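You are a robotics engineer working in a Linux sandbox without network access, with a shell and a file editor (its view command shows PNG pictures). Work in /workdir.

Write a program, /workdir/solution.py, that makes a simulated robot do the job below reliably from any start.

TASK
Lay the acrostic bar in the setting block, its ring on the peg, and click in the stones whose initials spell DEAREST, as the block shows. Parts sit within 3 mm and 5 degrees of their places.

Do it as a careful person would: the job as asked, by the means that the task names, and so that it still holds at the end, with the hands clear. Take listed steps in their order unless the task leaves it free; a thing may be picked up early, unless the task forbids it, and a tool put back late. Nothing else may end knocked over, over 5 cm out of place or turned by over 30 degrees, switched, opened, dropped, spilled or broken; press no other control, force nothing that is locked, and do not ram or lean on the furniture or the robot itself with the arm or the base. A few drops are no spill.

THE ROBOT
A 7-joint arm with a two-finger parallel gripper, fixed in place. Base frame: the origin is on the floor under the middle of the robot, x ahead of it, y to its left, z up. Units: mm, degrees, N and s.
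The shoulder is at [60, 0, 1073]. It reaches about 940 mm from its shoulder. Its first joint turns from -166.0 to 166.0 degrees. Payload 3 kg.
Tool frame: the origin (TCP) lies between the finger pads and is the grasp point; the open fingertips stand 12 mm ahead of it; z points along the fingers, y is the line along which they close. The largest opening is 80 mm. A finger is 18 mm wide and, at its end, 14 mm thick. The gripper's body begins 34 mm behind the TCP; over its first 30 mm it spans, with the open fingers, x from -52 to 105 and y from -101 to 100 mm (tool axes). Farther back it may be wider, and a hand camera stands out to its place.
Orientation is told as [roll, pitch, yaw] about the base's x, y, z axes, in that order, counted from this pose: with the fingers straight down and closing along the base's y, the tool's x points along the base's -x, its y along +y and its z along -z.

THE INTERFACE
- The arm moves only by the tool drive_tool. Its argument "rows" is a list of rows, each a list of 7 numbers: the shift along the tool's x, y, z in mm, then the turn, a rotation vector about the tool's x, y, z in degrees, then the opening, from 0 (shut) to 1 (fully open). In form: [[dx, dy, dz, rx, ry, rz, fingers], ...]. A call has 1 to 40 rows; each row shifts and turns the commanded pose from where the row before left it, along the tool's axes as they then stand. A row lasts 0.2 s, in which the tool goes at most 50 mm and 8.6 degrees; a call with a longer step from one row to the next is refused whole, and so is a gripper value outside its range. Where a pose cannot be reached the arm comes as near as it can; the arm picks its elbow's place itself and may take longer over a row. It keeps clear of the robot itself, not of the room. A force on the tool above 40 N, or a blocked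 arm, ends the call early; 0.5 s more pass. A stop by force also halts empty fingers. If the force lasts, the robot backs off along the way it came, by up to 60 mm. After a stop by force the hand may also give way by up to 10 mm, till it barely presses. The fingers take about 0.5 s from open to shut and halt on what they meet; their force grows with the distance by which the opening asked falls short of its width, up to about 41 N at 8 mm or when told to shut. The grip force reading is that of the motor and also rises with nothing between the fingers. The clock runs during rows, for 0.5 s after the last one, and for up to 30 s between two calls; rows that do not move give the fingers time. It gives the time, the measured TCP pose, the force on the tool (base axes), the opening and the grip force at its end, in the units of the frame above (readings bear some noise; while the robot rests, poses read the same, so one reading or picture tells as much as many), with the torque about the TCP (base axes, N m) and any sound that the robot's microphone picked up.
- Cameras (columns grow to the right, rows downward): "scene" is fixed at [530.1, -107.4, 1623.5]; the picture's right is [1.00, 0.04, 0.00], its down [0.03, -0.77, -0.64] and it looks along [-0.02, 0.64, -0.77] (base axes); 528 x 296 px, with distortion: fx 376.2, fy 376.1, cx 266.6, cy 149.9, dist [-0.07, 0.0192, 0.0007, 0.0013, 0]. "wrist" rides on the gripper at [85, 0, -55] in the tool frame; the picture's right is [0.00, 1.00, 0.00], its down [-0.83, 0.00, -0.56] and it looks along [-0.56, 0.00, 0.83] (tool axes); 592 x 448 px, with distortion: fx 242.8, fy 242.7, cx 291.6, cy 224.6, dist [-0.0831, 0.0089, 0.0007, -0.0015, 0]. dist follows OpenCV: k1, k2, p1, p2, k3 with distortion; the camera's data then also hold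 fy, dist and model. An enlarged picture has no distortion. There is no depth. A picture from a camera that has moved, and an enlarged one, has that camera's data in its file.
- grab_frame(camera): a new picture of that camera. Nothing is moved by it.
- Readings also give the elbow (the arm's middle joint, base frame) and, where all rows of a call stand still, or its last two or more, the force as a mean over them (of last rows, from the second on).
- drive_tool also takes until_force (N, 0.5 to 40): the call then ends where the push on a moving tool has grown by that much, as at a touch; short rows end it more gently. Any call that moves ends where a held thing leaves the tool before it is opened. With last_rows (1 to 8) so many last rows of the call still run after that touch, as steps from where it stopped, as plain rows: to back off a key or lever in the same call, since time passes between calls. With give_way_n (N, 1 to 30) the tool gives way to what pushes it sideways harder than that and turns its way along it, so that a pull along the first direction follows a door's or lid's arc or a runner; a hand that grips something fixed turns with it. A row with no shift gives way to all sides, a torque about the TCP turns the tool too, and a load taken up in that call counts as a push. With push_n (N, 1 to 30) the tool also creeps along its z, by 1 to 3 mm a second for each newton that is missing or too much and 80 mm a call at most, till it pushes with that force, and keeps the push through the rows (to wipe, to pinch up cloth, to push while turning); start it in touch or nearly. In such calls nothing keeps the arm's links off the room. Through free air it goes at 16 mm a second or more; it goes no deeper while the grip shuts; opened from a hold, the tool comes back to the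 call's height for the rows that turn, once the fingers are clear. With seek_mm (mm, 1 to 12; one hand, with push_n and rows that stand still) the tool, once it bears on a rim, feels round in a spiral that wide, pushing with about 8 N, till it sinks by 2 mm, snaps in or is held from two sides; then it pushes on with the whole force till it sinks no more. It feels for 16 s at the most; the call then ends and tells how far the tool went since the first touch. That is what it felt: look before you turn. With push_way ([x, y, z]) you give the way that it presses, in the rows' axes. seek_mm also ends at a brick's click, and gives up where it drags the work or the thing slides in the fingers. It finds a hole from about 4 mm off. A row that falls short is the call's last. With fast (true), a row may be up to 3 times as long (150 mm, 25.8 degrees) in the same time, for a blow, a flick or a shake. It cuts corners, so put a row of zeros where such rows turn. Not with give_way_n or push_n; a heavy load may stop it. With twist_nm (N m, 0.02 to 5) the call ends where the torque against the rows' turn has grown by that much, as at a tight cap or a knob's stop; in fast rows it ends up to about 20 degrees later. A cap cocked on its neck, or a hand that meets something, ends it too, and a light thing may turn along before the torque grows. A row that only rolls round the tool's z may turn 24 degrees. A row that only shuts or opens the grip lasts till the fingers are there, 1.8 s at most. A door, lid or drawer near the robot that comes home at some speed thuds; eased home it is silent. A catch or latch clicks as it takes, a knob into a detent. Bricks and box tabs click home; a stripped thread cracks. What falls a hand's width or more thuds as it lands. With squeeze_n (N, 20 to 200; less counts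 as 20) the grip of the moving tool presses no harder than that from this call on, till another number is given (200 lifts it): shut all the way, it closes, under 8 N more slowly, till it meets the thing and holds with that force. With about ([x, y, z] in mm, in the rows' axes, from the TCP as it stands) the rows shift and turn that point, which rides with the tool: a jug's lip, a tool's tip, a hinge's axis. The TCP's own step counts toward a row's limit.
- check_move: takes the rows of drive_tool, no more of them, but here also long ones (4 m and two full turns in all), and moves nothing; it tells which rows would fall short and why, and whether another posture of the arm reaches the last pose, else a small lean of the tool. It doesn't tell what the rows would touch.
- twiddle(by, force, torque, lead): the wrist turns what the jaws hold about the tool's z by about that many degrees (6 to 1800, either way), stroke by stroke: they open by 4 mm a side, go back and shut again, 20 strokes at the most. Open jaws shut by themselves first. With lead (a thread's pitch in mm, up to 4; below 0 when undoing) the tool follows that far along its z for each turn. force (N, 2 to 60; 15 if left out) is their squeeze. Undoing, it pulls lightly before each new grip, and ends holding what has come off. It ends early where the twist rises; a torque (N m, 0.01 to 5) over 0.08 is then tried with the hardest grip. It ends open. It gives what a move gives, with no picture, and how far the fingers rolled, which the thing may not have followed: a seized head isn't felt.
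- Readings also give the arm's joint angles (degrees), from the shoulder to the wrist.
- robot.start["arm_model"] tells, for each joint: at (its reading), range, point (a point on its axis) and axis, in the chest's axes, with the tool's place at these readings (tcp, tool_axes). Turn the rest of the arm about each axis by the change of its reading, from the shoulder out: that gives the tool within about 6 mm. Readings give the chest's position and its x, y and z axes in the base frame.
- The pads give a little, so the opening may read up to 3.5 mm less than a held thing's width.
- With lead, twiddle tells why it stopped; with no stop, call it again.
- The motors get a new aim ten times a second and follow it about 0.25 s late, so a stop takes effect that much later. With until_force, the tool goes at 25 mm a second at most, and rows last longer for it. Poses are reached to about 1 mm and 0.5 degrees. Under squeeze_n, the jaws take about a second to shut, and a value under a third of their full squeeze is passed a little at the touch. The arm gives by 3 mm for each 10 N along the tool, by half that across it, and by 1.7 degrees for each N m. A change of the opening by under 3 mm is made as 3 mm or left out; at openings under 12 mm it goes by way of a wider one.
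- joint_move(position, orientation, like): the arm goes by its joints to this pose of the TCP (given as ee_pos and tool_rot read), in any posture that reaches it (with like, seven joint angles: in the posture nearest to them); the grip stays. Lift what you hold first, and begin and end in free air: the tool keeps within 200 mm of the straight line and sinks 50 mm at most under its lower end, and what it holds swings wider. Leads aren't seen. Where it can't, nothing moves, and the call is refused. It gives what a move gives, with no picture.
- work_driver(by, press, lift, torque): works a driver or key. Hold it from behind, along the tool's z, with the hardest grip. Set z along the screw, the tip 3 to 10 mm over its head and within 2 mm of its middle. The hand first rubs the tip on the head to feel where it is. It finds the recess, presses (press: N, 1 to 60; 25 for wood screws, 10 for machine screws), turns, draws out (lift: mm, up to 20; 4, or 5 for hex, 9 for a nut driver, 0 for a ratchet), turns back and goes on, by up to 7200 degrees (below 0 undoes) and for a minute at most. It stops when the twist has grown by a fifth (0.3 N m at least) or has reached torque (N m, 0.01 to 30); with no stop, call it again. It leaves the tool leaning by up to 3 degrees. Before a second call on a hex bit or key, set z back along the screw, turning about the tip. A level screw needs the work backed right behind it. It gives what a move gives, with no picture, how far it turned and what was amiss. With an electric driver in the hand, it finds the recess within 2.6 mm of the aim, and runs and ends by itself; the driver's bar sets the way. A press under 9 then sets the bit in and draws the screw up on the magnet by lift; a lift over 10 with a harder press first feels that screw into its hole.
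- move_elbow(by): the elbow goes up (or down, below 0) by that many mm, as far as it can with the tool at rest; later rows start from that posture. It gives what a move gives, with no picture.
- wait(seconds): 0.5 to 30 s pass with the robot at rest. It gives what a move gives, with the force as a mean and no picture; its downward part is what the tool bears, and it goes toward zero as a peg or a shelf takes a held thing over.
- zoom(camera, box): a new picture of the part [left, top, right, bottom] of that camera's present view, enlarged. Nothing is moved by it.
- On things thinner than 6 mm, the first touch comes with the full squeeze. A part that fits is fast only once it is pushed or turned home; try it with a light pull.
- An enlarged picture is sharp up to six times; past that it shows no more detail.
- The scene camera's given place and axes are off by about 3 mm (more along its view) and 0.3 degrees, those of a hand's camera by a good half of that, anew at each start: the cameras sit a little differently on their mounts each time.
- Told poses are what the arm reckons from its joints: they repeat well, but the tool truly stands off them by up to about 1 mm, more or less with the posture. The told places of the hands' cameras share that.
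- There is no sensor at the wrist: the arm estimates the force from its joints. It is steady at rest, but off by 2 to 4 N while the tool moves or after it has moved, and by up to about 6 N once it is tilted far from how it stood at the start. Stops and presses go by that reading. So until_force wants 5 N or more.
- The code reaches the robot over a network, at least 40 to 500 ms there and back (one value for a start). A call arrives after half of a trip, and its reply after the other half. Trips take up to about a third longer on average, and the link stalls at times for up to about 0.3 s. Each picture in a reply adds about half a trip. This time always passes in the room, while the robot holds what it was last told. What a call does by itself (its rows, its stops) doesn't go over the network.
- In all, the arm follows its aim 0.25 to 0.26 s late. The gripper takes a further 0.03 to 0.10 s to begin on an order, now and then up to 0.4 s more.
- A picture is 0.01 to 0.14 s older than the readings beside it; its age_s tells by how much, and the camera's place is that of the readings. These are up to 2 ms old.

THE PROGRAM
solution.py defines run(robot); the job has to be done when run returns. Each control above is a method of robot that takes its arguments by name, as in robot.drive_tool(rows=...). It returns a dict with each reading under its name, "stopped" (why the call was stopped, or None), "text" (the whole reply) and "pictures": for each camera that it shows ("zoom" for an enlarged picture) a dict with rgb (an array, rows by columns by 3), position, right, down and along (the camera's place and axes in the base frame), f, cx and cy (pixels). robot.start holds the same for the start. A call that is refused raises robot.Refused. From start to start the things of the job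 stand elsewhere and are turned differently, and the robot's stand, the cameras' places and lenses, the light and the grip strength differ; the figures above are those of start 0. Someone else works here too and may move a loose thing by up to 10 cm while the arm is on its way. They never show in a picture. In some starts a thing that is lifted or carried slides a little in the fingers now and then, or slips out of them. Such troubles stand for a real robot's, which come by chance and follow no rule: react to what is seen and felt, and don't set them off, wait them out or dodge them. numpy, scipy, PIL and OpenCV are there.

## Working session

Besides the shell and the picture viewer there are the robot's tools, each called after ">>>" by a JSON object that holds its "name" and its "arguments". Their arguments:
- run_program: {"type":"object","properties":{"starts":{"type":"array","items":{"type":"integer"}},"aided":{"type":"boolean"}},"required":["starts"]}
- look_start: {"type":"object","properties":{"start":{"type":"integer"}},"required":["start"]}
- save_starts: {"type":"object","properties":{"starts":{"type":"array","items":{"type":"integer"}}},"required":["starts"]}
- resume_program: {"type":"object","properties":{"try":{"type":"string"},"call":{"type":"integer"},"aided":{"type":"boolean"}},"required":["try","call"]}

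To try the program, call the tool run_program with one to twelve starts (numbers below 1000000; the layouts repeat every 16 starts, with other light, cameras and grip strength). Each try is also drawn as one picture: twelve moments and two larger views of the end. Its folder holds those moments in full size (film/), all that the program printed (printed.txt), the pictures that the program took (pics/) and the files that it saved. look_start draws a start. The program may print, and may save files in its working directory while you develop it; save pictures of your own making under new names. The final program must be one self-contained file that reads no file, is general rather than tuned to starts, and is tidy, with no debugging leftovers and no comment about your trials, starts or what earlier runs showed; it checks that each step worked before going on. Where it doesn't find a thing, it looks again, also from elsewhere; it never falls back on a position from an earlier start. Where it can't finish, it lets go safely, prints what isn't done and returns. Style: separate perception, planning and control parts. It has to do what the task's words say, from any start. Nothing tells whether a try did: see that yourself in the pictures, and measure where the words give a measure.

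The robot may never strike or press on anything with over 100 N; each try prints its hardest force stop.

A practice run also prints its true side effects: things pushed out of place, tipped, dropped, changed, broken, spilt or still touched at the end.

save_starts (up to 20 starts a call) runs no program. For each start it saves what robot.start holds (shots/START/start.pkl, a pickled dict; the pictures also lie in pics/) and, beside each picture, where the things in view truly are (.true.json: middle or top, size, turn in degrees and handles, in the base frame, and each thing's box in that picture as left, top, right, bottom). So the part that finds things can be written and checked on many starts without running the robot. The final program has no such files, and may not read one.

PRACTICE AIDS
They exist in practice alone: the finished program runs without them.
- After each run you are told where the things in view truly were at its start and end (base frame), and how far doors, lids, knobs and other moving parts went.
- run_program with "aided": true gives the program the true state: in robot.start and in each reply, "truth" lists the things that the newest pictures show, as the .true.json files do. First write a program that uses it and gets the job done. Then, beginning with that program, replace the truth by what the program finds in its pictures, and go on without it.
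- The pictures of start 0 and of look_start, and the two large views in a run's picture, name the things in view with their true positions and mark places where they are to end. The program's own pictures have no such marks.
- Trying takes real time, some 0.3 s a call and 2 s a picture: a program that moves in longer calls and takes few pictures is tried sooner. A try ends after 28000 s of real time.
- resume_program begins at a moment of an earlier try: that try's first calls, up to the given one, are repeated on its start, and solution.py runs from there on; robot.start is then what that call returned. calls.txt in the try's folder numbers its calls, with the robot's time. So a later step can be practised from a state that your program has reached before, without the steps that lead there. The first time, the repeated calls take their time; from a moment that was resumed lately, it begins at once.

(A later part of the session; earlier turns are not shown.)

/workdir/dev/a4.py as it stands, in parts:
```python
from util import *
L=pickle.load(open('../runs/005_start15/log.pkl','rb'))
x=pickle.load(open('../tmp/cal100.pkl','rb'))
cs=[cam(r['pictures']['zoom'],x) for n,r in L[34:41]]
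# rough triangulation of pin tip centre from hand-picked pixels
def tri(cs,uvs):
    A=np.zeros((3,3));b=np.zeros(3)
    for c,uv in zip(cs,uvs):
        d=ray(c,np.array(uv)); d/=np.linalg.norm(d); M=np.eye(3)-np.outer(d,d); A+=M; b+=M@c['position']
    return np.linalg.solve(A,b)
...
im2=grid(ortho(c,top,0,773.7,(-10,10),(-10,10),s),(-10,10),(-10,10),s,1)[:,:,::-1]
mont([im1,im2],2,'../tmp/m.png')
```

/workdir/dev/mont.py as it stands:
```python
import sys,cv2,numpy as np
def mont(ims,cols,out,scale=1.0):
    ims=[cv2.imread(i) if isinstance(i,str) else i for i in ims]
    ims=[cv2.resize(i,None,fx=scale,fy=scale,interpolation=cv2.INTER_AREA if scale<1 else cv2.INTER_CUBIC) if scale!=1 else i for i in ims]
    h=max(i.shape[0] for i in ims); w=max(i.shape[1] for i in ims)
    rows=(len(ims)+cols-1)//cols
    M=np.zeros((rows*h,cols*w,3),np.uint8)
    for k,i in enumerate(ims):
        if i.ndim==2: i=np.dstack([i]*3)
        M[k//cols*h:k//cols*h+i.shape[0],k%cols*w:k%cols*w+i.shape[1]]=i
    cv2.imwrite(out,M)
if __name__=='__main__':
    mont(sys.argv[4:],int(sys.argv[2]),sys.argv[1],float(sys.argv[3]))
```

View /workdir/tmp/m.png

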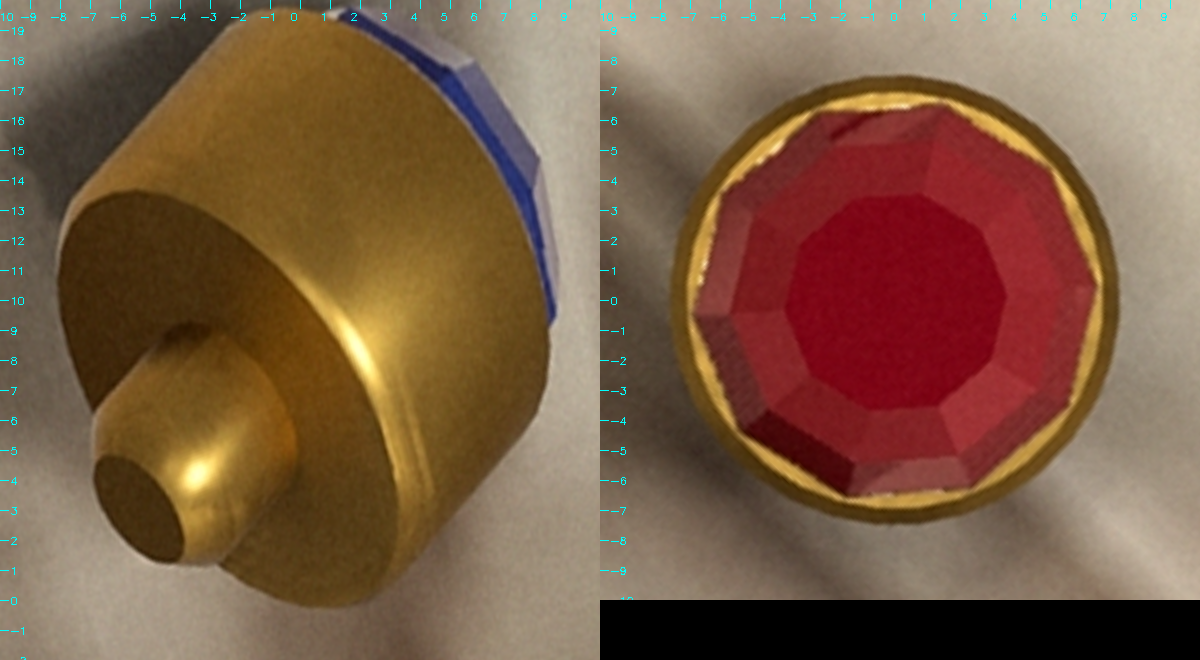

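```bash
cd /workdir/dev; cat > p0_head.py <<'EOF'
"""Lay the acrostic bar in the setting block and click in the stones D-E-A-R-E-S-T.

The file has four parts: geometry and part models, perception, planning, control.
Lengths are in mm, angles in degrees, forces in N; the frame is the robot's base.
"""
import itertools
import math
from dataclasses import dataclass, field

import cv2
import numpy as np
from scipy.optimize import least_squares
from scipy.spatial.transform import Rotation

# ======================================================================
# Geometry
# ======================================================================

UP = np.array([0.0, 0.0, 1.0])
FINGERS_DOWN = np.diag([-1.0, 1.0, -1.0])


def unit(v):
    return v / np.maximum(np.linalg.norm(v, axis=-1, keepdims=True), 1e-9)


def turn(axis, angle):
    """Matrix of a turn about 'x', 'y' or 'z'."""
    c, s = math.cos(math.radians(angle)), math.sin(math.radians(angle))
    return np.array({"x": [[1, 0, 0], [0, c, -s], [0, s, c]],
                     "y": [[c, 0, s], [0, 1, 0], [-s, 0, c]],
                     "z": [[c, -s, 0], [s, c, 0], [0, 0, 1]]}[axis], float)


def spin(vector):
    """Matrix of a rotation vector."""
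    return Rotation.from_rotvec(vector, degrees=True).as_matrix()


def wrap(angle):
    return (angle + 180.0) % 360.0 - 180.0


def bearing(v):
    return math.degrees(math.atan2(v[1], v[0]))


def angle_between(a, b):
    return math.degrees(math.acos(np.clip(unit(a) @ unit(b), -1.0, 1.0)))


def axes_along(z):
    """Some right-handed axes whose third one is z."""
    z = unit(np.asarray(z, float))
    x = unit(np.cross(np.eye(3)[np.argmin(abs(z))], z))
    return np.stack([x, np.cross(z, x), z], 1)


@dataclass
class Pose:
    """A rigid frame: origin p, and axes as the columns of R."""
    p: np.ndarray
    R: np.ndarray

    def __call__(self, points):
        return np.asarray(points, float) @ self.R.T + self.p

    def __matmul__(self, other):
        return Pose(self(other.p), self.R @ other.R)

    def local(self, points):
        return (np.asarray(points, float) - self.p) @ self.R

    def inverse(self):
        return Pose(-self.p @ self.R, self.R.T)

    def shifted(self, offset):
        return Pose(self.p + offset, self.R)

    def nudged(self, step):
        """Shifted and turned by six numbers given in its own axes."""
        return self @ Pose(np.asarray(step[:3], float), spin(step[3:6]))

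    @property
    def axis(self):
        return self.R[:, 2]

    @property
    def yaw(self):
        return bearing(self.R[:, 0])

    @property
    def lean(self):
        return angle_between(self.axis, UP)


def level_pose(p, yaw):
    return Pose(np.array(p, float), turn("z", yaw))


IDENTITY = level_pose((0, 0, 0), 0)

EOF
cat > p1_models.py <<'EOF'

# ======================================================================
# Part models
# ======================================================================

WORD = ("diamond", "emerald", "amethyst", "ruby", "emerald", "sapphire", "topaz")
PITCH = 23.0
ROW = np.array([(PITCH * (i - 3), 0.0, 0.0) for i in range(len(WORD))])

# Stone: origin in the middle of the cup, z from the pin to the gem.
STONE_PROFILE = np.array([(-9.0, 1.8), (-7.8, 2.7), (-4.0, 2.7), (-3.99, 7.4), (3.7, 7.5),
                          (4.0, 6.7), (6.2, 5.5), (8.0, 3.6)])


def circle(centre, radius, count):
    """Points and tangents of a level circle."""
    a = (np.arange(count) + 0.5) * 2 * np.pi / count
    out = np.stack([np.cos(a), np.sin(a), 0 * a], 1)
    return centre + radius * out, np.cross(UP, out)


def segment(a, b, count):
    """Points and tangents of a straight edge."""
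    a, b = np.array(a, float), np.array(b, float)
    t = (np.arange(count)[:, None] + 0.5) / count
    return a + t * (b - a), np.tile(unit(b - a), (count, 1))


def joined(edges):
    return tuple(np.concatenate(part) for part in zip(*edges))


def in_sight_on_stone(points, eye):
    """Which points of a stone are not hidden by the stone itself."""
    path = points[:, None] + np.linspace(0.7, 18, 30)[:, None] * unit(eye - points)[:, None]
    radius = np.interp(path[..., 2], *STONE_PROFILE.T, left=0, right=0)
    return ~(np.hypot(path[..., 0], path[..., 1]) < radius - 0.12).any(1)


def stone_edges(eye):
    """The rims and the outline of a stone that show from eye (stone frame)."""
    edges = [circle(UP * STONE_PROFILE[i, 0], STONE_PROFILE[i, 1], n)
             for i, n in ((0, 14), (3, 48), (4, 48), (6, 24), (7, 20))]
    toward = math.atan2(eye[1], eye[0])
    for i, count in ((0, 1), (1, 4), (3, 8), (5, 2), (6, 2)):
        (z0, r0), (z1, r1) = STONE_PROFILE[i:i + 2]
        cosine = (r0 + (eye[2] - z0) * (r1 - r0) / (z1 - z0)) / max(np.hypot(*eye[:2]), 1e-6)
        if abs(cosine) < 1:
            for a in toward + math.acos(cosine) * np.array([1, -1]):
                out = np.array([math.cos(a), math.sin(a), 0])
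                edges.append(segment(r0 * out + z0 * UP, r1 * out + z1 * UP, count))
    points, tangents = joined(edges)
    seen = in_sight_on_stone(points, eye)
    return points[seen], tangents[seen]

EOF
cat > p2_view.py <<'EOF'

# ======================================================================
# Perception: pictures and edge fitting
# ======================================================================

class View:
    """One picture with the camera that took it."""

    def __init__(self, picture, mount=IDENTITY):
        self.rgb = np.ascontiguousarray(picture["rgb"], np.uint8)
        axes = np.stack([picture[k] for k in ("right", "down", "along")], 1).astype(float)
        self.told = Pose(np.array(picture["position"], float), axes)
        self.pose = self.told @ mount
        self.focal = np.array([picture["f"], picture.get("fy", picture["f"])], float)
        self.centre = np.array([picture["cx"], picture["cy"]], float)
        self.dist = np.array(picture.get("dist", np.zeros(5)), float)
        self.size = np.array(self.rgb.shape[1::-1])
        self._features = None

    def project(self, points, pose=None):
        local = (pose or self.pose).local(points)
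        flat = np.clip(local[..., :2] / np.maximum(local[..., 2:], 1e-3), -2.2, 2.2)
        if self.dist.any():
            k1, k2, p1, p2, k3 = self.dist
            x, y = flat[..., 0], flat[..., 1]
            r = x * x + y * y
            gain = 1 + r * (k1 + r * (k2 + r * k3))
            flat = np.stack([x * gain + 2 * p1 * x * y + p2 * (r + 2 * x * x),
                             y * gain + 2 * p2 * x * y + p1 * (r + 2 * y * y)], -1)
        return flat * self.focal + self.centre

    def rays(self, pixels):
        flat = (np.asarray(pixels, float) - self.centre) / self.focal
        if self.dist.any():
            flat = cv2.undistortPoints(flat.reshape(-1, 1, 2), np.eye(3), self.dist).reshape(flat.shape)
        return unit(np.concatenate([flat, np.ones_like(flat[..., :1])], -1) @ self.pose.R.T)

    def at_height(self, pixels, z):
        rays = self.rays(pixels)
        return self.pose.p + rays * (z - self.pose.p[2]) / rays[..., 2:]

    def scale(self, points):
        """Pixels per mm at these points."""
        return self.focal[0] / np.maximum(self.pose.local(points)[..., 2], 1.0)

    def holds(self, pixels, margin=1.0):
        return ((pixels >= margin) & (pixels <= self.size - 1 - margin)).all(-1)

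    def sample(self, pixels, image=None):
        image = self.rgb if image is None else image
        return cv2.remap(image, pixels.astype(np.float32), None, cv2.INTER_LINEAR,
                         borderMode=cv2.BORDER_REPLICATE)

    @property
    def features(self):
        if self._features is None:
            self._features = colour_features(cv2.GaussianBlur(self.rgb.astype(np.float32), (0, 0), 1.0))
        return self._features


def colour_features(rgb):
    """Log brightness, redness and yellowness: the last two hardly change with the light."""
    r, g, b = np.moveaxis(np.log(rgb.astype(np.float32) + 10.0), -1, 0)
    return np.stack([(r + g + b) / 3, r - g, g - b], -1)


def find_edges(view, points, tangents, reach):
    """Searches across model edges for the nearest sharp step in the picture.

    Returns the pixels found, the normals searched along, and each step's strength (0 to 1).
    """
    pixels = view.project(points)
    along = unit(view.project(points + 0.1 * tangents) - pixels)
    normals = along[:, ::-1] * (1, -1)
    span = max(2.0, reach * float(np.median(view.scale(points))))
    steps = np.arange(-math.ceil(span) - 5, math.ceil(span) + 5.1, 0.5)
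    lines = pixels[:, None] + steps[:, None] * normals[:, None]
    sideways = 1.5 * along[:, None]
    profile = sum(view.sample(lines + k * sideways, view.features) for k in (-1, 0, 1)) / 3
    fine = np.linalg.norm(profile[:, 12:-8] - profile[:, 8:-12], axis=2)
    broad = np.linalg.norm(profile[:, 20:] - profile[:, :-20], axis=2) / 5
    sharp = np.maximum(fine - broad, 0)
    steps = steps[10:-10]
    merit = np.sqrt(sharp) * np.exp(-0.5 * (steps / span) ** 2)
    merit[:, 1:-1] *= (fine[:, 1:-1] >= fine[:, 2:]) & (fine[:, 1:-1] >= fine[:, :-2])
    rows, best = np.arange(len(points)), 1 + merit[:, 1:-1].argmax(1)
    before, peak, after = (fine[rows, best + k] for k in (-1, 0, 1))
    offset = steps[best] + np.clip(0.25 * (after - before) / (2 * peak - before - after + 1e-6), -0.5, 0.5)
    strength = sharp[rows, best] ** 2 * (merit[rows, best] > 0)
    strength = strength / (strength + 0.035 ** 2) * view.holds(pixels, 4)
    return pixels + offset[:, None] * normals, normals, strength


def fit_edges(views, edges_from, pose, prior=None, reaches=(1.5, 1.0, 0.6, 0.4, 0.4)):
    """Moves a model till its edges lie on those in the pictures.

    edges_from(eye) gives the model's edges as seen from eye; prior(pose) gives further
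    residuals in mm. Returns the pose and the share of the edges that the pictures bear out.
    """
    support = 0.0
    for reach in reaches:
        matches = []
        for view in views:
            points, tangents = edges_from(pose.local(view.pose.p))
            placed = pose(points)
            matches.append((view, points, view.scale(placed), view.holds(view.project(placed), 4),
                            *find_edges(view, placed, tangents @ pose.R.T, reach)))

        def misfit(trial):
            return np.concatenate([((view.project(trial(points)) - found) * normals).sum(1) / scale
                                   for view, points, scale, _, found, normals, _ in matches]
                                  + [prior(trial) if prior else []])

        strength = np.concatenate([m[-1] for m in matches])
        error = misfit(pose)
        slope = np.stack([(misfit(pose.nudged(d)) - error) / 0.01 for d in 0.01 * np.eye(6)], 1)
        step, weight, count = np.zeros(6), np.ones(len(error)), len(strength)
        for _ in range(6):
            left = (error + slope @ step)[:count]
            weight[:count] = strength / (1 + (left / (0.4 * reach)) ** 2) ** 2
            normal = slope.T @ (slope * weight[:, None]) + np.diag([0.02] * 3 + [0.002] * 3)
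            step = -np.linalg.solve(normal, slope.T @ (error * weight))
        pose = pose.nudged(step)
        shown = sum(m[3].sum() for m in matches)
        support = float((strength * np.exp(-(left / 0.3) ** 2)).sum() / max(shown, 0.3 * count))
    return pose, support

EOF
cat > a5.py <<'EOF'
for f in ('p0_head','p1_models','p2_view'): exec(open(f+'.py').read())
import pickle,time
from mont import mont
L=pickle.load(open('../runs/005_start15/log.pkl','rb'))
x=pickle.load(open('../tmp/cal100.pkl','rb'))
M=IDENTITY.nudged(x[:6])
V=[View(r['pictures']['zoom'],M) for n,r in L[34:41]]
def draw(v,pose,edges,k=3,half=110):
    P,T=edges(pose.local(v.pose.p)); uv=v.project(pose(P)); c=v.project(pose.p).astype(int)
    im=cv2.resize(cv2.getRectSubPix(v.rgb,(2*half+1,2*half+1),(float(c[0]),float(c[1]))),None,fx=k,fy=k,interpolation=cv2.INTER_CUBIC)
    for p in uv: cv2.circle(im,tuple(np.round((p-c+half+0.5)*k-0.5).astype(int)),1,(0,255,255),-1)
    return im[:,:,::-1]
if __name__=='__main__':
    best=None
    for az in range(0,360,30):
        p=Pose(np.array([562,390,768.7]),turn('z',az)@turn('y',132))
        p,s=fit_edges(V[:4],stone_edges,p,reaches=(3,2,1.5,1,.6,.4,.4))
        if best is None or s>best[1]: best=(p,s)
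    p,s=best; print(p.p,p.lean,bearing(p.axis),s)
    q,s=fit_edges(V[4:],stone_edges,Pose(np.array([367,593,769.7]),np.eye(3)),reaches=(2,1.5,1,.6,.4,.4)); print(q.p,q.lean,s)
    ims=[draw(v,fit_edges([v],stone_edges,p)[0],stone_edges,2) for v in V[:4]]+[draw(v,fit_edges([v],stone_edges,q)[0],stone_edges,2) for v in V[5:]]
    mont(ims,3,'../tmp/m.png')
    # profile refinement: mean residual by free profile
    poses=[fit_edges([v],stone_edges,p)[0] for v in V[:4]]+[fit_edges([v],stone_edges,q)[0] for v in V[4:]]
    def total():
        return np.mean([fit_edges([v],stone_edges,ps,reaches=(.4,.4))[1] for v,ps in zip(V,poses)])
    cur=total(); print(cur)
    for rep in range(3):
        for i in range(8):
            for j in range(2):
                if (i,j) in((2,0),(3,0)): continue
                for d in (0.1,-0.1):
                    while True:
                        STONE_PROFILE[i,j]+=d; t=total()
                        if t>cur+1e-3 and (np.diff(STONE_PROFILE[:,0])>0).all(): cur=t
                        else: STONE_PROFILE[i,j]-=d; break
        poses=[fit_edges([v],stone_edges,ps)[0] for v,ps in zip(V,poses)]
        cur=total(); print(cur,np.round(STONE_PROFILE,2).tolist())
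EOF
time python3 a5.py
```

```text
[562.67495399 389.73795052 768.71405899] 129.81693491357885 45.86359567405232 0.6287515359055367
[367.45826481 592.92823562 770.13590062] 4.968154139111514 0.6156169089993668
0.7514332616141556
0.7670017296086221 [[-8.8, 1.9], [-7.7, 2.7], [-4.0, 2.7], [-3.99, 7.4], [3.8, 7.5], [4.0, 6.8], [6.2, 5.5], [8.3, 3.6]]
0.7587406388198169 [[-8.8, 1.9], [-7.7, 2.9], [-4.0, 2.7], [-3.99, 7.4], [3.8, 7.5], [4.0, 6.8], [6.2, 5.5], [8.3, 3.6]]
0.7574192398651441 [[-8.7, 1.9], [-7.7, 2.9], [-4.0, 2.7], [-3.99, 7.4], [3.8, 7.5], [4.0, 6.8], [6.3, 5.5], [8.3, 3.6]]
real	0m3.733s
user	0m3.685s
sys	0m0.109s
```

View /workdir/tmp/m.png

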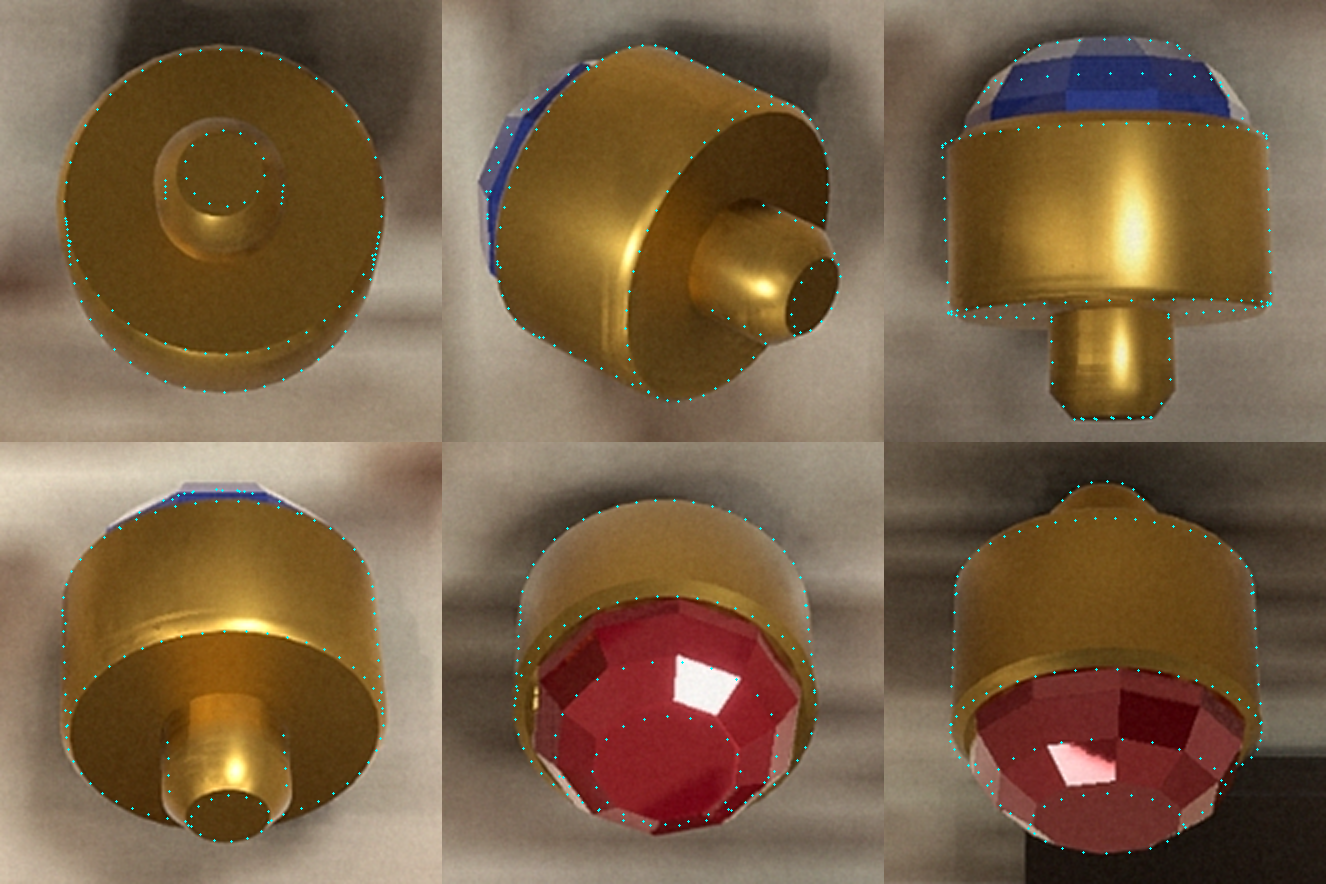

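```bash
cd /workdir/dev; cat > p3_block.py <<'EOF'

# ======================================================================
# Perception: colours, the setting block, the hand camera's mount
# ======================================================================

# Direction of each colour in the plane of redness and yellowness.
HUES = {"ruby": -8.0, "coral": 30.0, "topaz": 78.0, "emerald": 155.0, "sapphire": -112.0, "amethyst": -56.0}


def tint(view):
    """Redness and yellowness of each pixel, less the camera's colour cast."""
    colours = view.features[..., 1:]
    return colours - np.clip(np.median(colours[::4, ::4].reshape(-1, 2), axis=0), -0.1, 0.2) * 0.7


def goldness(features):
    """Near 1 on gold, near 0 on wood, steel and paper."""
    redness, yellowness = features[..., 1], features[..., 2]
    return np.clip((yellowness - redness - 0.12) / 0.25, 0, 1) * (redness > -0.1)


def blobs(mask, least_area):
    """Centres and areas of the connected parts of a mask."""
    _, _, stats, centres = cv2.connectedComponentsWithStats(mask.astype(np.uint8))
    keep = stats[1:, cv2.CC_STAT_AREA] >= least_area
    return centres[1:][keep], stats[1:, cv2.CC_STAT_AREA][keep]


def find_legend(view):
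    """The block's pose from the row of coloured dots on its legend, or None."""
    colours = tint(view)
    hue = np.degrees(np.arctan2(colours[..., 1], colours[..., 0]))
    vivid = np.linalg.norm(colours, axis=2) > 0.4
    below = view.pose.p[2] - 1.0
    spots = {}
    for name in set(WORD[1:]):
        centres, _ = blobs(vivid & (abs(wrap(hue - HUES[name])) < 24), 6)
        if not len(centres):
            return None
        centres = centres[view.rays(centres)[:, 2] < -0.2]
        spots[name] = view.at_height(centres, below)[:, :2] - view.pose.p[:2]
    if min(map(len, spots.values())) == 0:
        return None
    best, least = None, 1.5
    for first, second in itertools.permutations(spots["emerald"], 2):
        depth = 3 * PITCH / np.linalg.norm(second - first)
        if not 60 < depth < 1500:
            continue
        row = []
        for i, name in enumerate(WORD[1:]):
            gaps = np.linalg.norm(spots[name] - (first + (second - first) * i / 3), axis=1)
            row.append(spots[name][gaps.argmin()])
        row = np.array(row)
        slope, middle = np.polyfit(ROW[1:, 0], row, 1)
        depth = 1 / np.linalg.norm(slope)
        error = np.linalg.norm(row - middle - ROW[1:, :1] * slope, axis=1).max() * depth
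        if error < least:
            least, best = error, level_pose(view.pose.p + depth * np.append(middle, -1), bearing(slope))
    return best


def stays_level(weight):
    return lambda pose: weight * pose.axis[:2]


def sight_legend(view):
    """Pixels of the legend's dots in a close view, to a fraction of a pixel, or None."""
    block = find_legend(view)
    if block is None:
        return None
    block, support = fit_edges([view], legend_edges, block, stays_level(30.0), (1.0, 0.6, 0.4, 0.4))
    return (block, view.project(block(ROW[1:]))) if support > 0.5 else None


def calibrate(sightings):
    """The hand camera's true mount and the block's pose, from sightings of the legend.

    Returns them with the remaining misfit in mm.
    """
    _, guess, _ = sightings[0]

    def unpack(x):
        return IDENTITY.nudged(x[:6]), level_pose(guess.p + x[6:9], guess.yaw + x[9])

    def misfit(x):
        mount, block = unpack(x)
        dots = block(ROW[1:])
        errors = [(view.project(dots, view.told @ mount) - pixels) / view.scale(dots)[:, None]
                  for view, _, pixels in sightings]
        return np.concatenate([np.ravel(errors), 0.15 * x[:3], 1.5 * x[3:6]])

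    fit = least_squares(misfit, np.zeros(10), loss="soft_l1", f_scale=0.5)
    return *unpack(fit.x), float(np.sqrt(np.mean(fit.fun[:-6] ** 2)))

EOF
cat >> p1_models.py <<'EOF'

# Block: origin at the middle dot of its legend, x from D to T, y toward the bar's bed.
BLOCK_HEIGHT = 18.0
BLOCK_MIDDLE = np.array([-1.0, 19.4, 0.0])
BLOCK_HALF = (106.0, 35.0)
PEG = np.array([-90.0, 31.5, 9.0])
DOT_RADIUS = 4.15


def legend_edges(_eye):
    return joined([circle(dot, DOT_RADIUS, 24) for dot in ROW[1:]])


# Bar: origin on its top at the middle socket, the ring toward -x.
BAR_HALF = (86.0, 12.0)
BAR_THICKNESS = 6.0
RING = np.array([-95.0, 0.0, -2.0])
BAR_ON_BLOCK = level_pose((PEG[0] - RING[0], PEG[1], BAR_THICKNESS), 0)


def bar_edges(eye, filled=()):
    """The edges of the bar that show from eye (bar frame), without the filled sockets."""
    x, y = BAR_HALF
    edges = [segment((-x, y, 0), (x, y, 0), 50), segment((-x, -y, 0), (x, -y, 0), 50),
             segment((x, -y, 0), (x, y, 0), 10), circle(RING, 3.5, 20)]
    rim, tangents = circle(RING, 9.4, 40)
    edges.append((rim[rim[:, 0] < -x - 3], tangents[rim[:, 0] < -x - 3]))
    edges += [circle(socket, 4.4, 20) for i, socket in enumerate(ROW) if i not in filled]
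    return joined(edges)

EOF
cat > p5_arm0.py <<'EOF'

SHOULDER = np.array([60.0, 0.0, 1073.0])
def tool_axes(heading, tilt, roll=0.0):
    return turn("z", heading) @ turn("y", tilt) @ turn("x", roll) @ FINGERS_DOWN
def tool_angles(R):
    roll, tilt, heading = Rotation.from_matrix(R @ FINGERS_DOWN).as_euler("xyz", degrees=True)
    return np.array([heading, tilt, roll])
def radial(p): return bearing(p - SHOULDER)
def unwound(pose):
    angles = tool_angles(pose.R)
    middle = radial(pose.p) + 45.0
    angles[0] = middle + wrap(angles[0] - middle)
    return angles
def stretch(pose):
    x, y, z = pose.local(SHOULDER)
    return math.hypot(math.hypot(x, y) - 88.0, z + 207.0)
def glide(a, b, step=45.0, swing=8.0):
    first, last = unwound(a), unwound(b)
    count = max(1, math.ceil(np.linalg.norm(b.p - a.p) / step), math.ceil(abs(last - first).sum() / swing))
    return [Pose(a.p + t * (b.p - a.p), tool_axes(*(first + t * (last - first)))) for t in np.arange(1, count + 1) / count]
class Arm:
    def __init__(self, robot):
        self.robot = robot
        self.opening = min(80.0, robot.start["width"])
        self._read(robot.start)
        self.lens = View(robot.start["pictures"]["wrist"])
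        self.camera = self.pose.inverse() @ self.lens.told
        self.mount = IDENTITY
    def _read(self, reply):
        self.reply = reply
        roll, tilt, heading = reply["tool_rot"]
        self.pose = Pose(np.array(reply["ee_pos"], float), tool_axes(heading, tilt, roll))
        self.width = reply["width"]
    def rows(self, poses):
        rows = []
        for a, b in zip([self.pose] + poses, poses):
            step = a.inverse() @ b
            rows.append([*map(float, step.p), *map(float, Rotation.from_matrix(step.R).as_rotvec(degrees=True)), self.opening / 80.0])
        return rows
    def drive(self, rows, **options):
        for i in range(0, len(rows), 40):
            self._read(self.robot.drive_tool(rows=rows[i:i + 40], **options))
    def move(self, goal, step=45.0, **options):
        self.drive(self.rows(glide(self.pose, goal, step)), **options)
    def grip(self, opening, wait=1, **options):
        self.opening = opening
        self.drive([[0, 0, 0, 0, 0, 0, opening / 80.0]] * wait, **options)
    def zoom(self, points, margin=0.0):
        eye = self.pose @ self.camera @ self.mount
        points = np.reshape(points, (-1, 3))
        pixels = self.lens.project(points, eye)
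        pad = margin * self.lens.focal[0] / max(eye.local(points)[:, 2].min(), 30.0)
        box = zoom_box(pixels.min(0) - pad, pixels.max(0) + pad, self.lens.size)
        return View(self.robot.zoom(camera="wrist", box=box)["pictures"]["zoom"], self.mount)
    def view_pose(self, target, distance, heading, tilt, dip=0.0):
        R = tool_axes(heading, tilt)
        sight = R @ turn("y", -dip) @ self.camera.axis
        return Pose(target - distance * sight - R @ self.camera.p, R)
def zoom_box(low, high, size):
    half = size / 2 * np.clip(((high - low) / size).max(), 1 / 6, 1)
    middle = np.clip((low + high) / 2, half, size - half)
    return [int(round(v)) for v in (*(middle - half), *(middle + half))]
EOF
cat > devtail.py <<'EOF'

import pickle, builtins, traceback, time
_out = open('out.txt', 'w')
def P(*a):
    builtins.print(*[np.round(x, 2).tolist() if isinstance(x, np.ndarray) else round(x, 2) if isinstance(x, float) else x for x in a], file=_out, flush=True)
class Recorder:
    def __init__(self, robot):
        self._r = robot; self.start = robot.start; self.Refused = robot.Refused; self.n = 0
        self._f = open('calls.pkl', 'wb'); self._put('start', {}, robot.start); self.truth = robot.start.get('truth')
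    def _put(self, name, kw, r):
        r = dict(r); r['pictures'] = {k: dict(v, rgb=cv2.imencode('.png', v['rgb'])[1]) for k, v in r.get('pictures', {}).items()}
        pickle.dump((name, kw, r), self._f); self._f.flush()
    def __getattr__(self, name):
        def call(**kw):
            r = getattr(self._r, name)(**kw); self.n += 1; self._put(name, kw, r)
            if r.get('truth'): self.truth = r['truth']
            if 'ee_pos' in r:
                extra = [l for l in r['text'].split('\n') if not l.startswith(('t:', 'ee_pos', 'tool_rot', 'wrist_force', 'moment', 'width', 'grasp_force', 'joint', 'elbow', 'chest', 'mean force'))]
                P(' #%d' % self.n, len(kw.get('rows', [])), {k: v for k, v in kw.items() if k != 'rows'} or '', r['ee_pos'], r['tool_rot'], 'w', r['width'], r['grasp_force'], 'F', r['wrist_force'], 't', r['t'], extra or '')
            else:
                P(' #%d' % self.n, name)
            return r
        return call
EOF
cat > e1.py <<'EOF'
def run(robot):
    robot = Recorder(robot); arm = Arm(robot)
    scene = View(robot.start['pictures']['scene']); W, H = scene.size
    T={t['name']:t for t in robot.start['truth']}
    block=None
    for cx,cy in ((.5,.65),(.35,.65),(.65,.65),(.5,.45)):
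        c=scene.size*(cx,cy); v=View(robot.zoom(camera='scene',box=zoom_box(c-scene.size/6,c+scene.size/6,scene.size))['pictures']['zoom'])
        block=find_legend(v); P('scene',cx,cy,None if block is None else (np.round(block.p,1),block.yaw))
        if block is not None: break
    if block is None: return
    out=radial(block.p)
    S=[]
    for k,(h,t,d,dip) in enumerate(((180,34,260,0),(180,34,150,0),(180,10,150,15),(135,25,170,-15),(90,15,170,0),(30,-8,170,-5),(-45,0,200,10))):
        g=arm.view_pose(block.p,d,out+h,t,dip); P('stretch',stretch(g),g.p)
        if stretch(g)>712 : continue
        arm.move(g)
        v=arm.zoom(block(ROW[1:]),12 if k else 60); s=sight_legend(v)
        P('sight',None if s is None else (np.round(s[0].p,2),round(s[0].yaw,2),round(s[0].lean,1)))
        if s: S.append((v,*s)); block=s[0]
    arm.mount,block,e=calibrate(S); P('mount',arm.mount.p,Rotation.from_matrix(arm.mount.R).as_rotvec(degrees=True),block.p,block.yaw,e)
    for x in (-230,0,230):
      for h,t,y in ((180,20,-60),(0,5,-20)):
        tg=block((x,y,-18)); g=arm.view_pose(tg,300,block.yaw+90+h,t); P('stretch',stretch(g),g.p)
        if stretch(g)>712 : continue
        arm.move(g); arm.zoom(tg,190)
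    for i in range(8): arm.drive([[0.15,0,0,0,0,0,1]])
    for i in range(8): arm.drive([[0,0,0,0,0,0,1]])
EOF
cat > build.sh <<'EOF'
#!/bin/bash
cd /workdir/dev; cat "$@" > ../solution.py; python3 -m py_compile ../solution.py
EOF
chmod +x build.sh; ./build.sh p0_head.py p1_models.py p2_view.py p3_block.py p5_arm0.py devtail.py e1.py
```

```text
(no output)
```

>>> {"name": "run_program", "arguments": {"starts": [6,7,12,1], "aided": true}}

```text
start 6: the program ran to its end; ended at 77 s after 43 calls; force stops 0; side effects: none; picture: runs/006_start6/film.png
truly, at the start (base frame, mm): acrostic bar middle [603.0, 434.0, 774.0], turned -43.0 degrees; sapphire stone middle [562.0, 570.0, 769.0], turned 104.0 degrees; emerald stone middle [606.0, 321.0, 768.0], turned 7.0 degrees; ruby stone middle [526.0, 533.0, 769.0], turned -48.0 degrees; topaz stone middle [561.0, 655.0, 769.0], turned -166.0 degrees; diamond stone middle [834.0, 314.0, 769.0], turned 129.0 degrees; emerald stone middle [706.0, 360.0, 769.0], turned -103.0 degrees; amethyst stone middle [749.0, 230.0, 769.0], turned 20.0 degrees; jet stone middle [516.0, 457.0, 774.0], turned -45.0 degrees; stone stand middle [589.0, 377.0, 765.0], turned -45.0 degrees; coral stone middle [643.0, 330.0, 774.0], turned -45.0 degrees; bar rest middle [610.0, 428.0, 765.0], turned -43.0 degrees
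truly, at the end (base frame, mm): acrostic bar middle [603.0, 434.0, 774.0], turned -43.0 degrees; sapphire stone middle [562.0, 570.0, 769.0], turned 104.0 degrees; emerald stone middle [606.0, 321.0, 768.0], turned 7.0 degrees; ruby stone middle [526.0, 533.0, 769.0], turned -48.0 degrees; topaz stone middle [561.0, 655.0, 769.0], turned -166.0 degrees; diamond stone middle [834.0, 314.0, 769.0], turned 129.0 degrees; emerald stone middle [706.0, 360.0, 769.0], turned -103.0 degrees; amethyst stone middle [749.0, 230.0, 769.0], turned 20.0 degrees; coral stone middle [643.0, 330.0, 774.0], turned -45.0 degrees; stone stand middle [589.0, 377.0, 765.0], turned -45.0 degrees; setting block middle [689.0, 477.0, 773.0], turned -45.0 degrees; bar rest middle [610.0, 428.0, 765.0], turned -43.0 degrees; flat glue brush middle [1020.0, 334.0, 764.0], turned 118.0 degrees; navy backing disc middle [886.0, 475.0, 760.0], turned -45.0 degrees; ink-stained scrap paper middle [875.0, 543.0, 760.0], its own corners [[765.0, 550.0, 760.0], [882.0, 433.0, 763.0], [986.0, 535.0, 760.0], [869.0, 653.0, 763.0]], 100% lying open; ochre-inked charm middle [788.0, 571.0, 764.0], turned -7.0 degrees
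truly, parts that move: punch lever turns from -18 (shut) to 8 (open) degrees: -18 at the start, -18 to -18 on the way, -18 at the end; punch drawer slides from 0 (shut) to 135 (open) mm: 0 at the start, 0 to 0 on the way, 0 at the end; punch ram slides from -18 (shut) to 8 (open) mm: -17.6 at the start, -17.6 to -17.6 on the way, -17.6 at the end

start 7: the program ran to its end; ended at 68 s after 37 calls; force stops 0; side effects: none; picture: runs/006_start7/film.png
truly, at the start (base frame, mm): acrostic bar middle [570.0, 573.0, 774.0], turned -47.0 degrees; sapphire stone middle [391.0, 733.0, 769.0], turned 19.0 degrees; emerald stone middle [696.0, 450.0, 769.0], turned -50.0 degrees; ruby stone middle [828.0, 441.0, 769.0], turned -159.0 degrees; topaz stone middle [721.0, 370.0, 769.0], turned 21.0 degrees; diamond stone middle [425.0, 553.0, 769.0], turned 58.0 degrees; emerald stone middle [721.0, 516.0, 769.0], turned -60.0 degrees; amethyst stone middle [520.0, 751.0, 769.0], turned -47.0 degrees
truly, at the end (base frame, mm): acrostic bar middle [570.0, 573.0, 774.0], turned -47.0 degrees; sapphire stone middle [391.0, 733.0, 769.0], turned 19.0 degrees; emerald stone middle [696.0, 450.0, 769.0], turned -50.0 degrees; ruby stone middle [828.0, 441.0, 769.0], turned -159.0 degrees; topaz stone middle [721.0, 370.0, 769.0], turned 21.0 degrees; diamond stone middle [425.0, 553.0, 769.0], turned 58.0 degrees; emerald stone middle [721.0, 516.0, 769.0], turned -60.0 degrees; amethyst stone middle [520.0, 751.0, 769.0], turned -47.0 degrees; coral stone middle [579.0, 476.0, 774.0], turned -44.0 degrees; bar rest middle [576.0, 566.0, 765.0], turned -47.0 degrees; stone stand middle [524.0, 522.0, 765.0], turned -44.0 degrees; setting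 block middle [619.0, 619.0, 773.0], turned -45.0 degrees; flat glue brush middle [950.0, 476.0, 764.0], turned 118.0 degrees; navy backing disc middle [815.0, 616.0, 760.0], turned -45.0 degrees; ink-stained scrap paper middle [804.0, 684.0, 760.0], its own corners [[694.0, 692.0, 760.0], [811.0, 574.0, 763.0], [915.0, 677.0, 760.0], [798.0, 795.0, 763.0]], 100% lying open; ochre-inked charm middle [717.0, 712.0, 764.0], turned -7.0 degrees

start 12: the program ran to its end; ended at 68 s after 44 calls; force stops 0; side effects: none; picture: runs/006_start12/film.png
truly, at the start (base frame, mm): acrostic bar middle [753.0, -154.0, 774.0], turned -88.0 degrees; sapphire stone middle [739.0, 112.0, 769.0], turned 48.0 degrees; emerald stone middle [789.0, -295.0, 769.0], turned 41.0 degrees; ruby stone middle [626.0, -149.0, 769.0], turned -178.0 degrees; topaz stone middle [819.0, 64.0, 769.0], turned -156.0 degrees; diamond stone middle [726.0, -340.0, 769.0], turned -123.0 degrees; emerald stone middle [776.0, 12.0, 769.0], turned 168.0 degrees; amethyst stone middle [651.0, -273.0, 769.0], turned -16.0 degrees; jet stone middle [688.0, -42.0, 774.0], turned -90.0 degrees
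truly, at the end (base frame, mm): acrostic bar middle [753.0, -154.0, 774.0], turned -88.0 degrees; sapphire stone middle [739.0, 112.0, 769.0], turned 48.0 degrees; emerald stone middle [789.0, -295.0, 769.0], turned 41.0 degrees; ruby stone middle [626.0, -149.0, 769.0], turned -178.0 degrees; topaz stone middle [819.0, 64.0, 769.0], turned -156.0 degrees; diamond stone middle [726.0, -340.0, 769.0], turned -123.0 degrees; emerald stone middle [776.0, 12.0, 769.0], turned 168.0 degrees; amethyst stone middle [651.0, -273.0, 769.0], turned -16.0 degrees; coral stone middle [688.0, -222.0, 774.0], turned -90.0 degrees; bar rest middle [753.0, -163.0, 765.0], turned -88.0 degrees; stone stand middle [683.0, -150.0, 765.0], turned -90.0 degrees; setting block middle [825.0, -150.0, 773.0], turned -90.0 degrees; flat glue brush middle [958.0, -485.0, 764.0], turned 73.0 degrees; navy backing disc middle [962.0, -290.0, 760.0], turned -90.0 degrees; ink-stained scrap paper middle [1003.0, -235.0, 760.0], its own corners [[930.0, -152.0, 760.0], [929.0, -318.0, 763.0], [1075.0, -318.0, 760.0], [1076.0, -152.0, 763.0]], 100% lying open; ochre-inked charm middle [961.0, -153.0, 764.0], turned -52.0 degrees
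truly, parts that move: punch lever turns from -18 (shut) to 8 (open) degrees: -18 at the start, -18 to -18 on the way, -18 at the end; punch drawer slides from 0 (shut) to 135 (open) mm: 0 at the start, 0 to 0 on the way, 0 at the end; punch ram slides from -18 (shut) to 8 (open) mm: -17.6 at the start, -17.6 to -17.6 on the way, -17.6 at the end

start 1: the program ran to its end; ended at 77 s after 43 calls; force stops 0; side effects: none; picture: runs/006_start1/film.png
truly, at the start (base frame, mm): acrostic bar middle [555.0, 511.0, 774.0], turned -46.0 degrees; sapphire stone middle [471.0, 443.0, 769.0], turned 79.0 degrees; emerald stone middle [673.0, 413.0, 769.0], turned 2.0 degrees; ruby stone middle [485.0, 709.0, 769.0], turned -152.0 degrees; topaz stone middle [756.0, 421.0, 769.0], turned -109.0 degrees; diamond stone middle [678.0, 278.0, 769.0], turned -109.0 degrees; emerald stone middle [698.0, 336.0, 769.0], turned -106.0 degrees; amethyst stone middle [552.0, 347.0, 769.0], turned -12.0 degrees; coral stone middle [573.0, 400.0, 774.0], turned -45.0 degrees; stone stand middle [518.0, 448.0, 765.0], turned -45.0 degrees; jet stone middle [445.0, 528.0, 774.0], turned -45.0 degrees; bar rest middle [562.0, 504.0, 765.0], turned -46.0 degrees
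truly, at the end (base frame, mm): acrostic bar middle [555.0, 511.0, 774.0], turned -46.0 degrees; sapphire stone middle [471.0, 443.0, 769.0], turned 79.0 degrees; emerald stone middle [673.0, 413.0, 769.0], turned 2.0 degrees; ruby stone middle [485.0, 709.0, 769.0], turned -152.0 degrees; topaz stone middle [756.0, 421.0, 769.0], turned -109.0 degrees; diamond stone middle [678.0, 278.0, 769.0], turned -109.0 degrees; emerald stone middle [698.0, 336.0, 769.0], turned -106.0 degrees; amethyst stone middle [552.0, 347.0, 769.0], turned -12.0 degrees; coral stone middle [573.0, 400.0, 774.0], turned -45.0 degrees; stone stand middle [518.0, 448.0, 765.0], turned -45.0 degrees; bar rest middle [562.0, 504.0, 765.0], turned -46.0 degrees; setting block middle [619.0, 548.0, 773.0], turned -45.0 degrees; flat glue brush middle [949.0, 406.0, 764.0], turned 118.0 degrees; navy backing disc middle [815.0, 546.0, 760.0], turned -45.0 degrees; ink-stained scrap paper middle [804.0, 614.0, 760.0], its own corners [[694.0, 621.0, 760.0], [811.0, 504.0, 763.0], [915.0, 606.0, 760.0], [798.0, 724.0, 763.0]], 100% lying open; ochre-inked charm middle [717.0, 642.0, 764.0], turned -6.0 degrees
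truly, parts that move: punch lever turns from -18 (shut) to 8 (open) degrees: -18 at the start, -18 to -18 on the way, -18 at the end; punch drawer slides from 0 (shut) to 135 (open) mm: 0 at the start, 0 to 0 on the way, 0 at the end; punch ram slides from -18 (shut) to 8 (open) mm: -17.6 at the start, -17.6 to -17.6 on the way, -17.6 at the end
```

```bash
cd /workdir; for D in $(ls -d runs/* | tail -4); do echo $D; grep -v '^ #\|stretch' $D/out.txt; grep 'reach\|stopped' $D/out.txt | cut -c1-250; done; tail -17 $D/out.txt | cut -c1-70
```

```text
runs/006_start1
scene 0.5 0.65 (array([604.2, 535.9, 776.8]), -45.00311901233457)
sight None
sight None
sight None
sight None
sight None
sight None
sight (array([607.23, 532.83, 779.94]), -45.35, 0.5)
mount [0.0, 0.0, -0.0] [0.01, 0.01, 0.01] [606.48, 532.85, 780.66] -45.11 0.04
runs/006_start12
scene 0.5 0.65 None
scene 0.35 0.65 (array([ 812.8, -145.1,  779.1]), -89.84364662416492)
sight None
sight None
sight None
sight None
sight None
sight (array([ 805.61, -153.49,  776.73]), -89.22, 0.2)
sight (array([ 805.36, -153.19,  776.47]), -90.0, 0.4)
mount [0.34, 0.31, 0.12] [-0.0, 0.06, 0.05] [805.66, -152.82, 777.06] -89.64 0.11
runs/006_start6
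scene 0.5 0.65 (array([678. , 463.1, 775.8]), -44.83255168334513)
sight None
sight (array([675.95, 463.34, 778.18]), -44.93, 0.2)
sight (array([675.68, 462.89, 778.35]), -45.1, 0.4)
sight (array([676.56, 463.75, 777.45]), -45.08, 0.2)
sight (array([677.13, 463.39, 777.09]), -44.96, 0.4)
sight (array([677.34, 462.69, 777.78]), -44.69, 0.5)
sight (array([677.12, 462.05, 777.32]), -45.07, 0.5)
mount [1.13, -0.11, -0.49] [-0.06, -0.1, 0.3] [676.34, 462.66, 778.55] -45.27 0.16
runs/006_start7
scene 0.5 0.65 (array([606.2, 604.5, 782.4]), -44.93981592319028)
sight None
sight (array([604.89, 604.14, 780.35]), -45.01, 0.1)
sight (array([605.11, 605.04, 780.13]), -45.11, 0.1)
sight (array([606.01, 603.85, 780.17]), -44.81, 0.4)
sight (array([606.02, 603.56, 780.02]), -45.21, 0.6)
mount [0.3, -0.12, 0.96] [0.13, 0.1, 0.11] [605.53, 604.17, 779.33] -45.12 0.11
 #12 31  [500.2, 646.6, 903.9] [-0.1, 7.1, 81.8] w 80.0 0.0 F [1.2, -0.6, -0.1] t 25.5 ['out of reach, approached as far as the arm can: row 12 (row 12: the arm is stretched; short by 8.0 mm and 7.0 degrees)']
 #21 zoom
 #22 1  [707.2, 380.2, 960.2] [-0.1, 5.0, 45.0] w 80.0 0.1 F [1.1, -1.
 #23 1  [707.2, 380.3, 960.2] [-0.1, 5.0, 45.0] w 80.0 0.1 F [1.2, -1.
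 #24 1  [707.2, 380.2, 960.2] [-0.1, 5.0, 45.0] w 80.0 0.0 F [1.2, -1.
 #25 1  [706.4, 380.3, 960.2] [-0.1, 4.9, 45.0] w 80.0 0.1 F [1.3, -0.
 #26 1  [706.6, 380.0, 959.9] [-0.1, 5.0, 45.0] w 80.0 0.1 F [1.6, -0.
 #27 1  [706.6, 380.0, 959.9] [-0.1, 5.0, 45.0] w 80.0 0.2 F [1.6, -0.
 #28 1  [706.6, 380.0, 959.9] [-0.1, 5.0, 45.0] w 80.0 0.1 F [1.5, -0.
 #29 1  [706.6, 380.0, 959.9] [-0.1, 5.0, 45.0] w 80.0 0.0 F [1.7, -0.
 #30 1  [706.6, 380.0, 959.9] [-0.1, 5.0, 45.0] w 80.0 0.1 F [1.6, -0.
 #31 1  [706.6, 380.0, 959.9] [-0.1, 5.0, 45.0] w 80.0 0.0 F [1.6, -0.
 #32 1  [706.6, 380.0, 959.9] [-0.1, 5.0, 45.0] w 80.0 0.0 F [1.7, -0.
 #33 1  [706.6, 380.0, 959.9] [-0.1, 5.0, 45.0] w 80.0 0.0 F [1.6, -0.
 #34 1  [706.6, 380.0, 959.9] [-0.1, 5.0, 45.0] w 80.0 0.0 F [1.6, -0.
 #35 1  [706.6, 380.0, 959.9] [-0.1, 5.0, 45.0] w 80.0 0.0 F [1.5, -0.
 #36 1  [706.6, 380.0, 959.9] [-0.1, 5.0, 45.0] w 80.0 0.0 F [1.6, -0.
 #37 1  [706.6, 380.0, 959.9] [-0.1, 5.0, 45.0] w 80.0 0.0 F [1.5, -0.
```

```bash
cd /workdir/dev; cat > lib.py <<'EOF'
import pickle,time,glob,os,sys
from mont import mont
for _f in sorted(glob.glob('/workdir/dev/p[0-4]*.py')): exec(open(_f).read())
def load(run):
    d=glob.glob(f'/workdir/runs/{run}*')[0]; out=[]
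    with open(d+'/calls.pkl','rb') as f:
        while True:
            try: n,kw,r=pickle.load(f)
            except EOFError: break
            for v in r.get('pictures',{}).values(): v['rgb']=cv2.imdecode(v['rgb'],1)
            out.append((n,kw,r))
    return out
def draw(v,pose,edges,k=2,half=110,centre=None):
    P,T=edges(pose.local(v.pose.p)); uv=v.project(pose(P)); c=(v.project(pose.p) if centre is None else centre).astype(int)
    im=cv2.resize(cv2.getRectSubPix(v.rgb,(2*half+1,2*half+1),(float(c[0]),float(c[1]))),None,fx=k,fy=k,interpolation=cv2.INTER_CUBIC)
    for p in uv: cv2.circle(im,tuple(int(q) for q in np.round((p-c+half+0.5)*k-0.5)),1,(0,255,255),-1)
    return im[:,:,::-1]
EOF
cat > a6.py <<'EOF'
from lib import *
ims=[]
for run in ('006_start1/','006_start12','006_start6','006_start7'):
    C=load(run); k=0
    for i,(n,kw,r) in enumerate(C):
        if n=='zoom' and kw['camera']=='wrist':
            v=View(r['pictures']['zoom']); b=find_legend(v); k+=1
            if k<=7: print(run,i,None if b is None else (round(fit_edges([v],legend_edges,b,stays_level(30.0),(1.0,.6,.4,.4))[1],2),round(float(v.scale(b.p)),1)))
            if k in(2,9): ims.append(v.rgb[:,:,::-1])
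mont(ims,2,'../tmp/m.png',0.9)
EOF
python3 a6.py | tr '\n' ';'
```

```text
Traceback (most recent call last):
  File "/workdir/dev/a6.py", line 4, in <module>
    C=load(run); k=0
  File "/workdir/dev/lib.py", line 6, in load
    with open(d+'/calls.pkl','rb') as f:
         ~~~~^^^^^^^^^^^^^^^^^^^^^
FileNotFoundError: [Errno 2] No such file or directory: '/workdir/runs/006_start1/film/calls.pkl'
```

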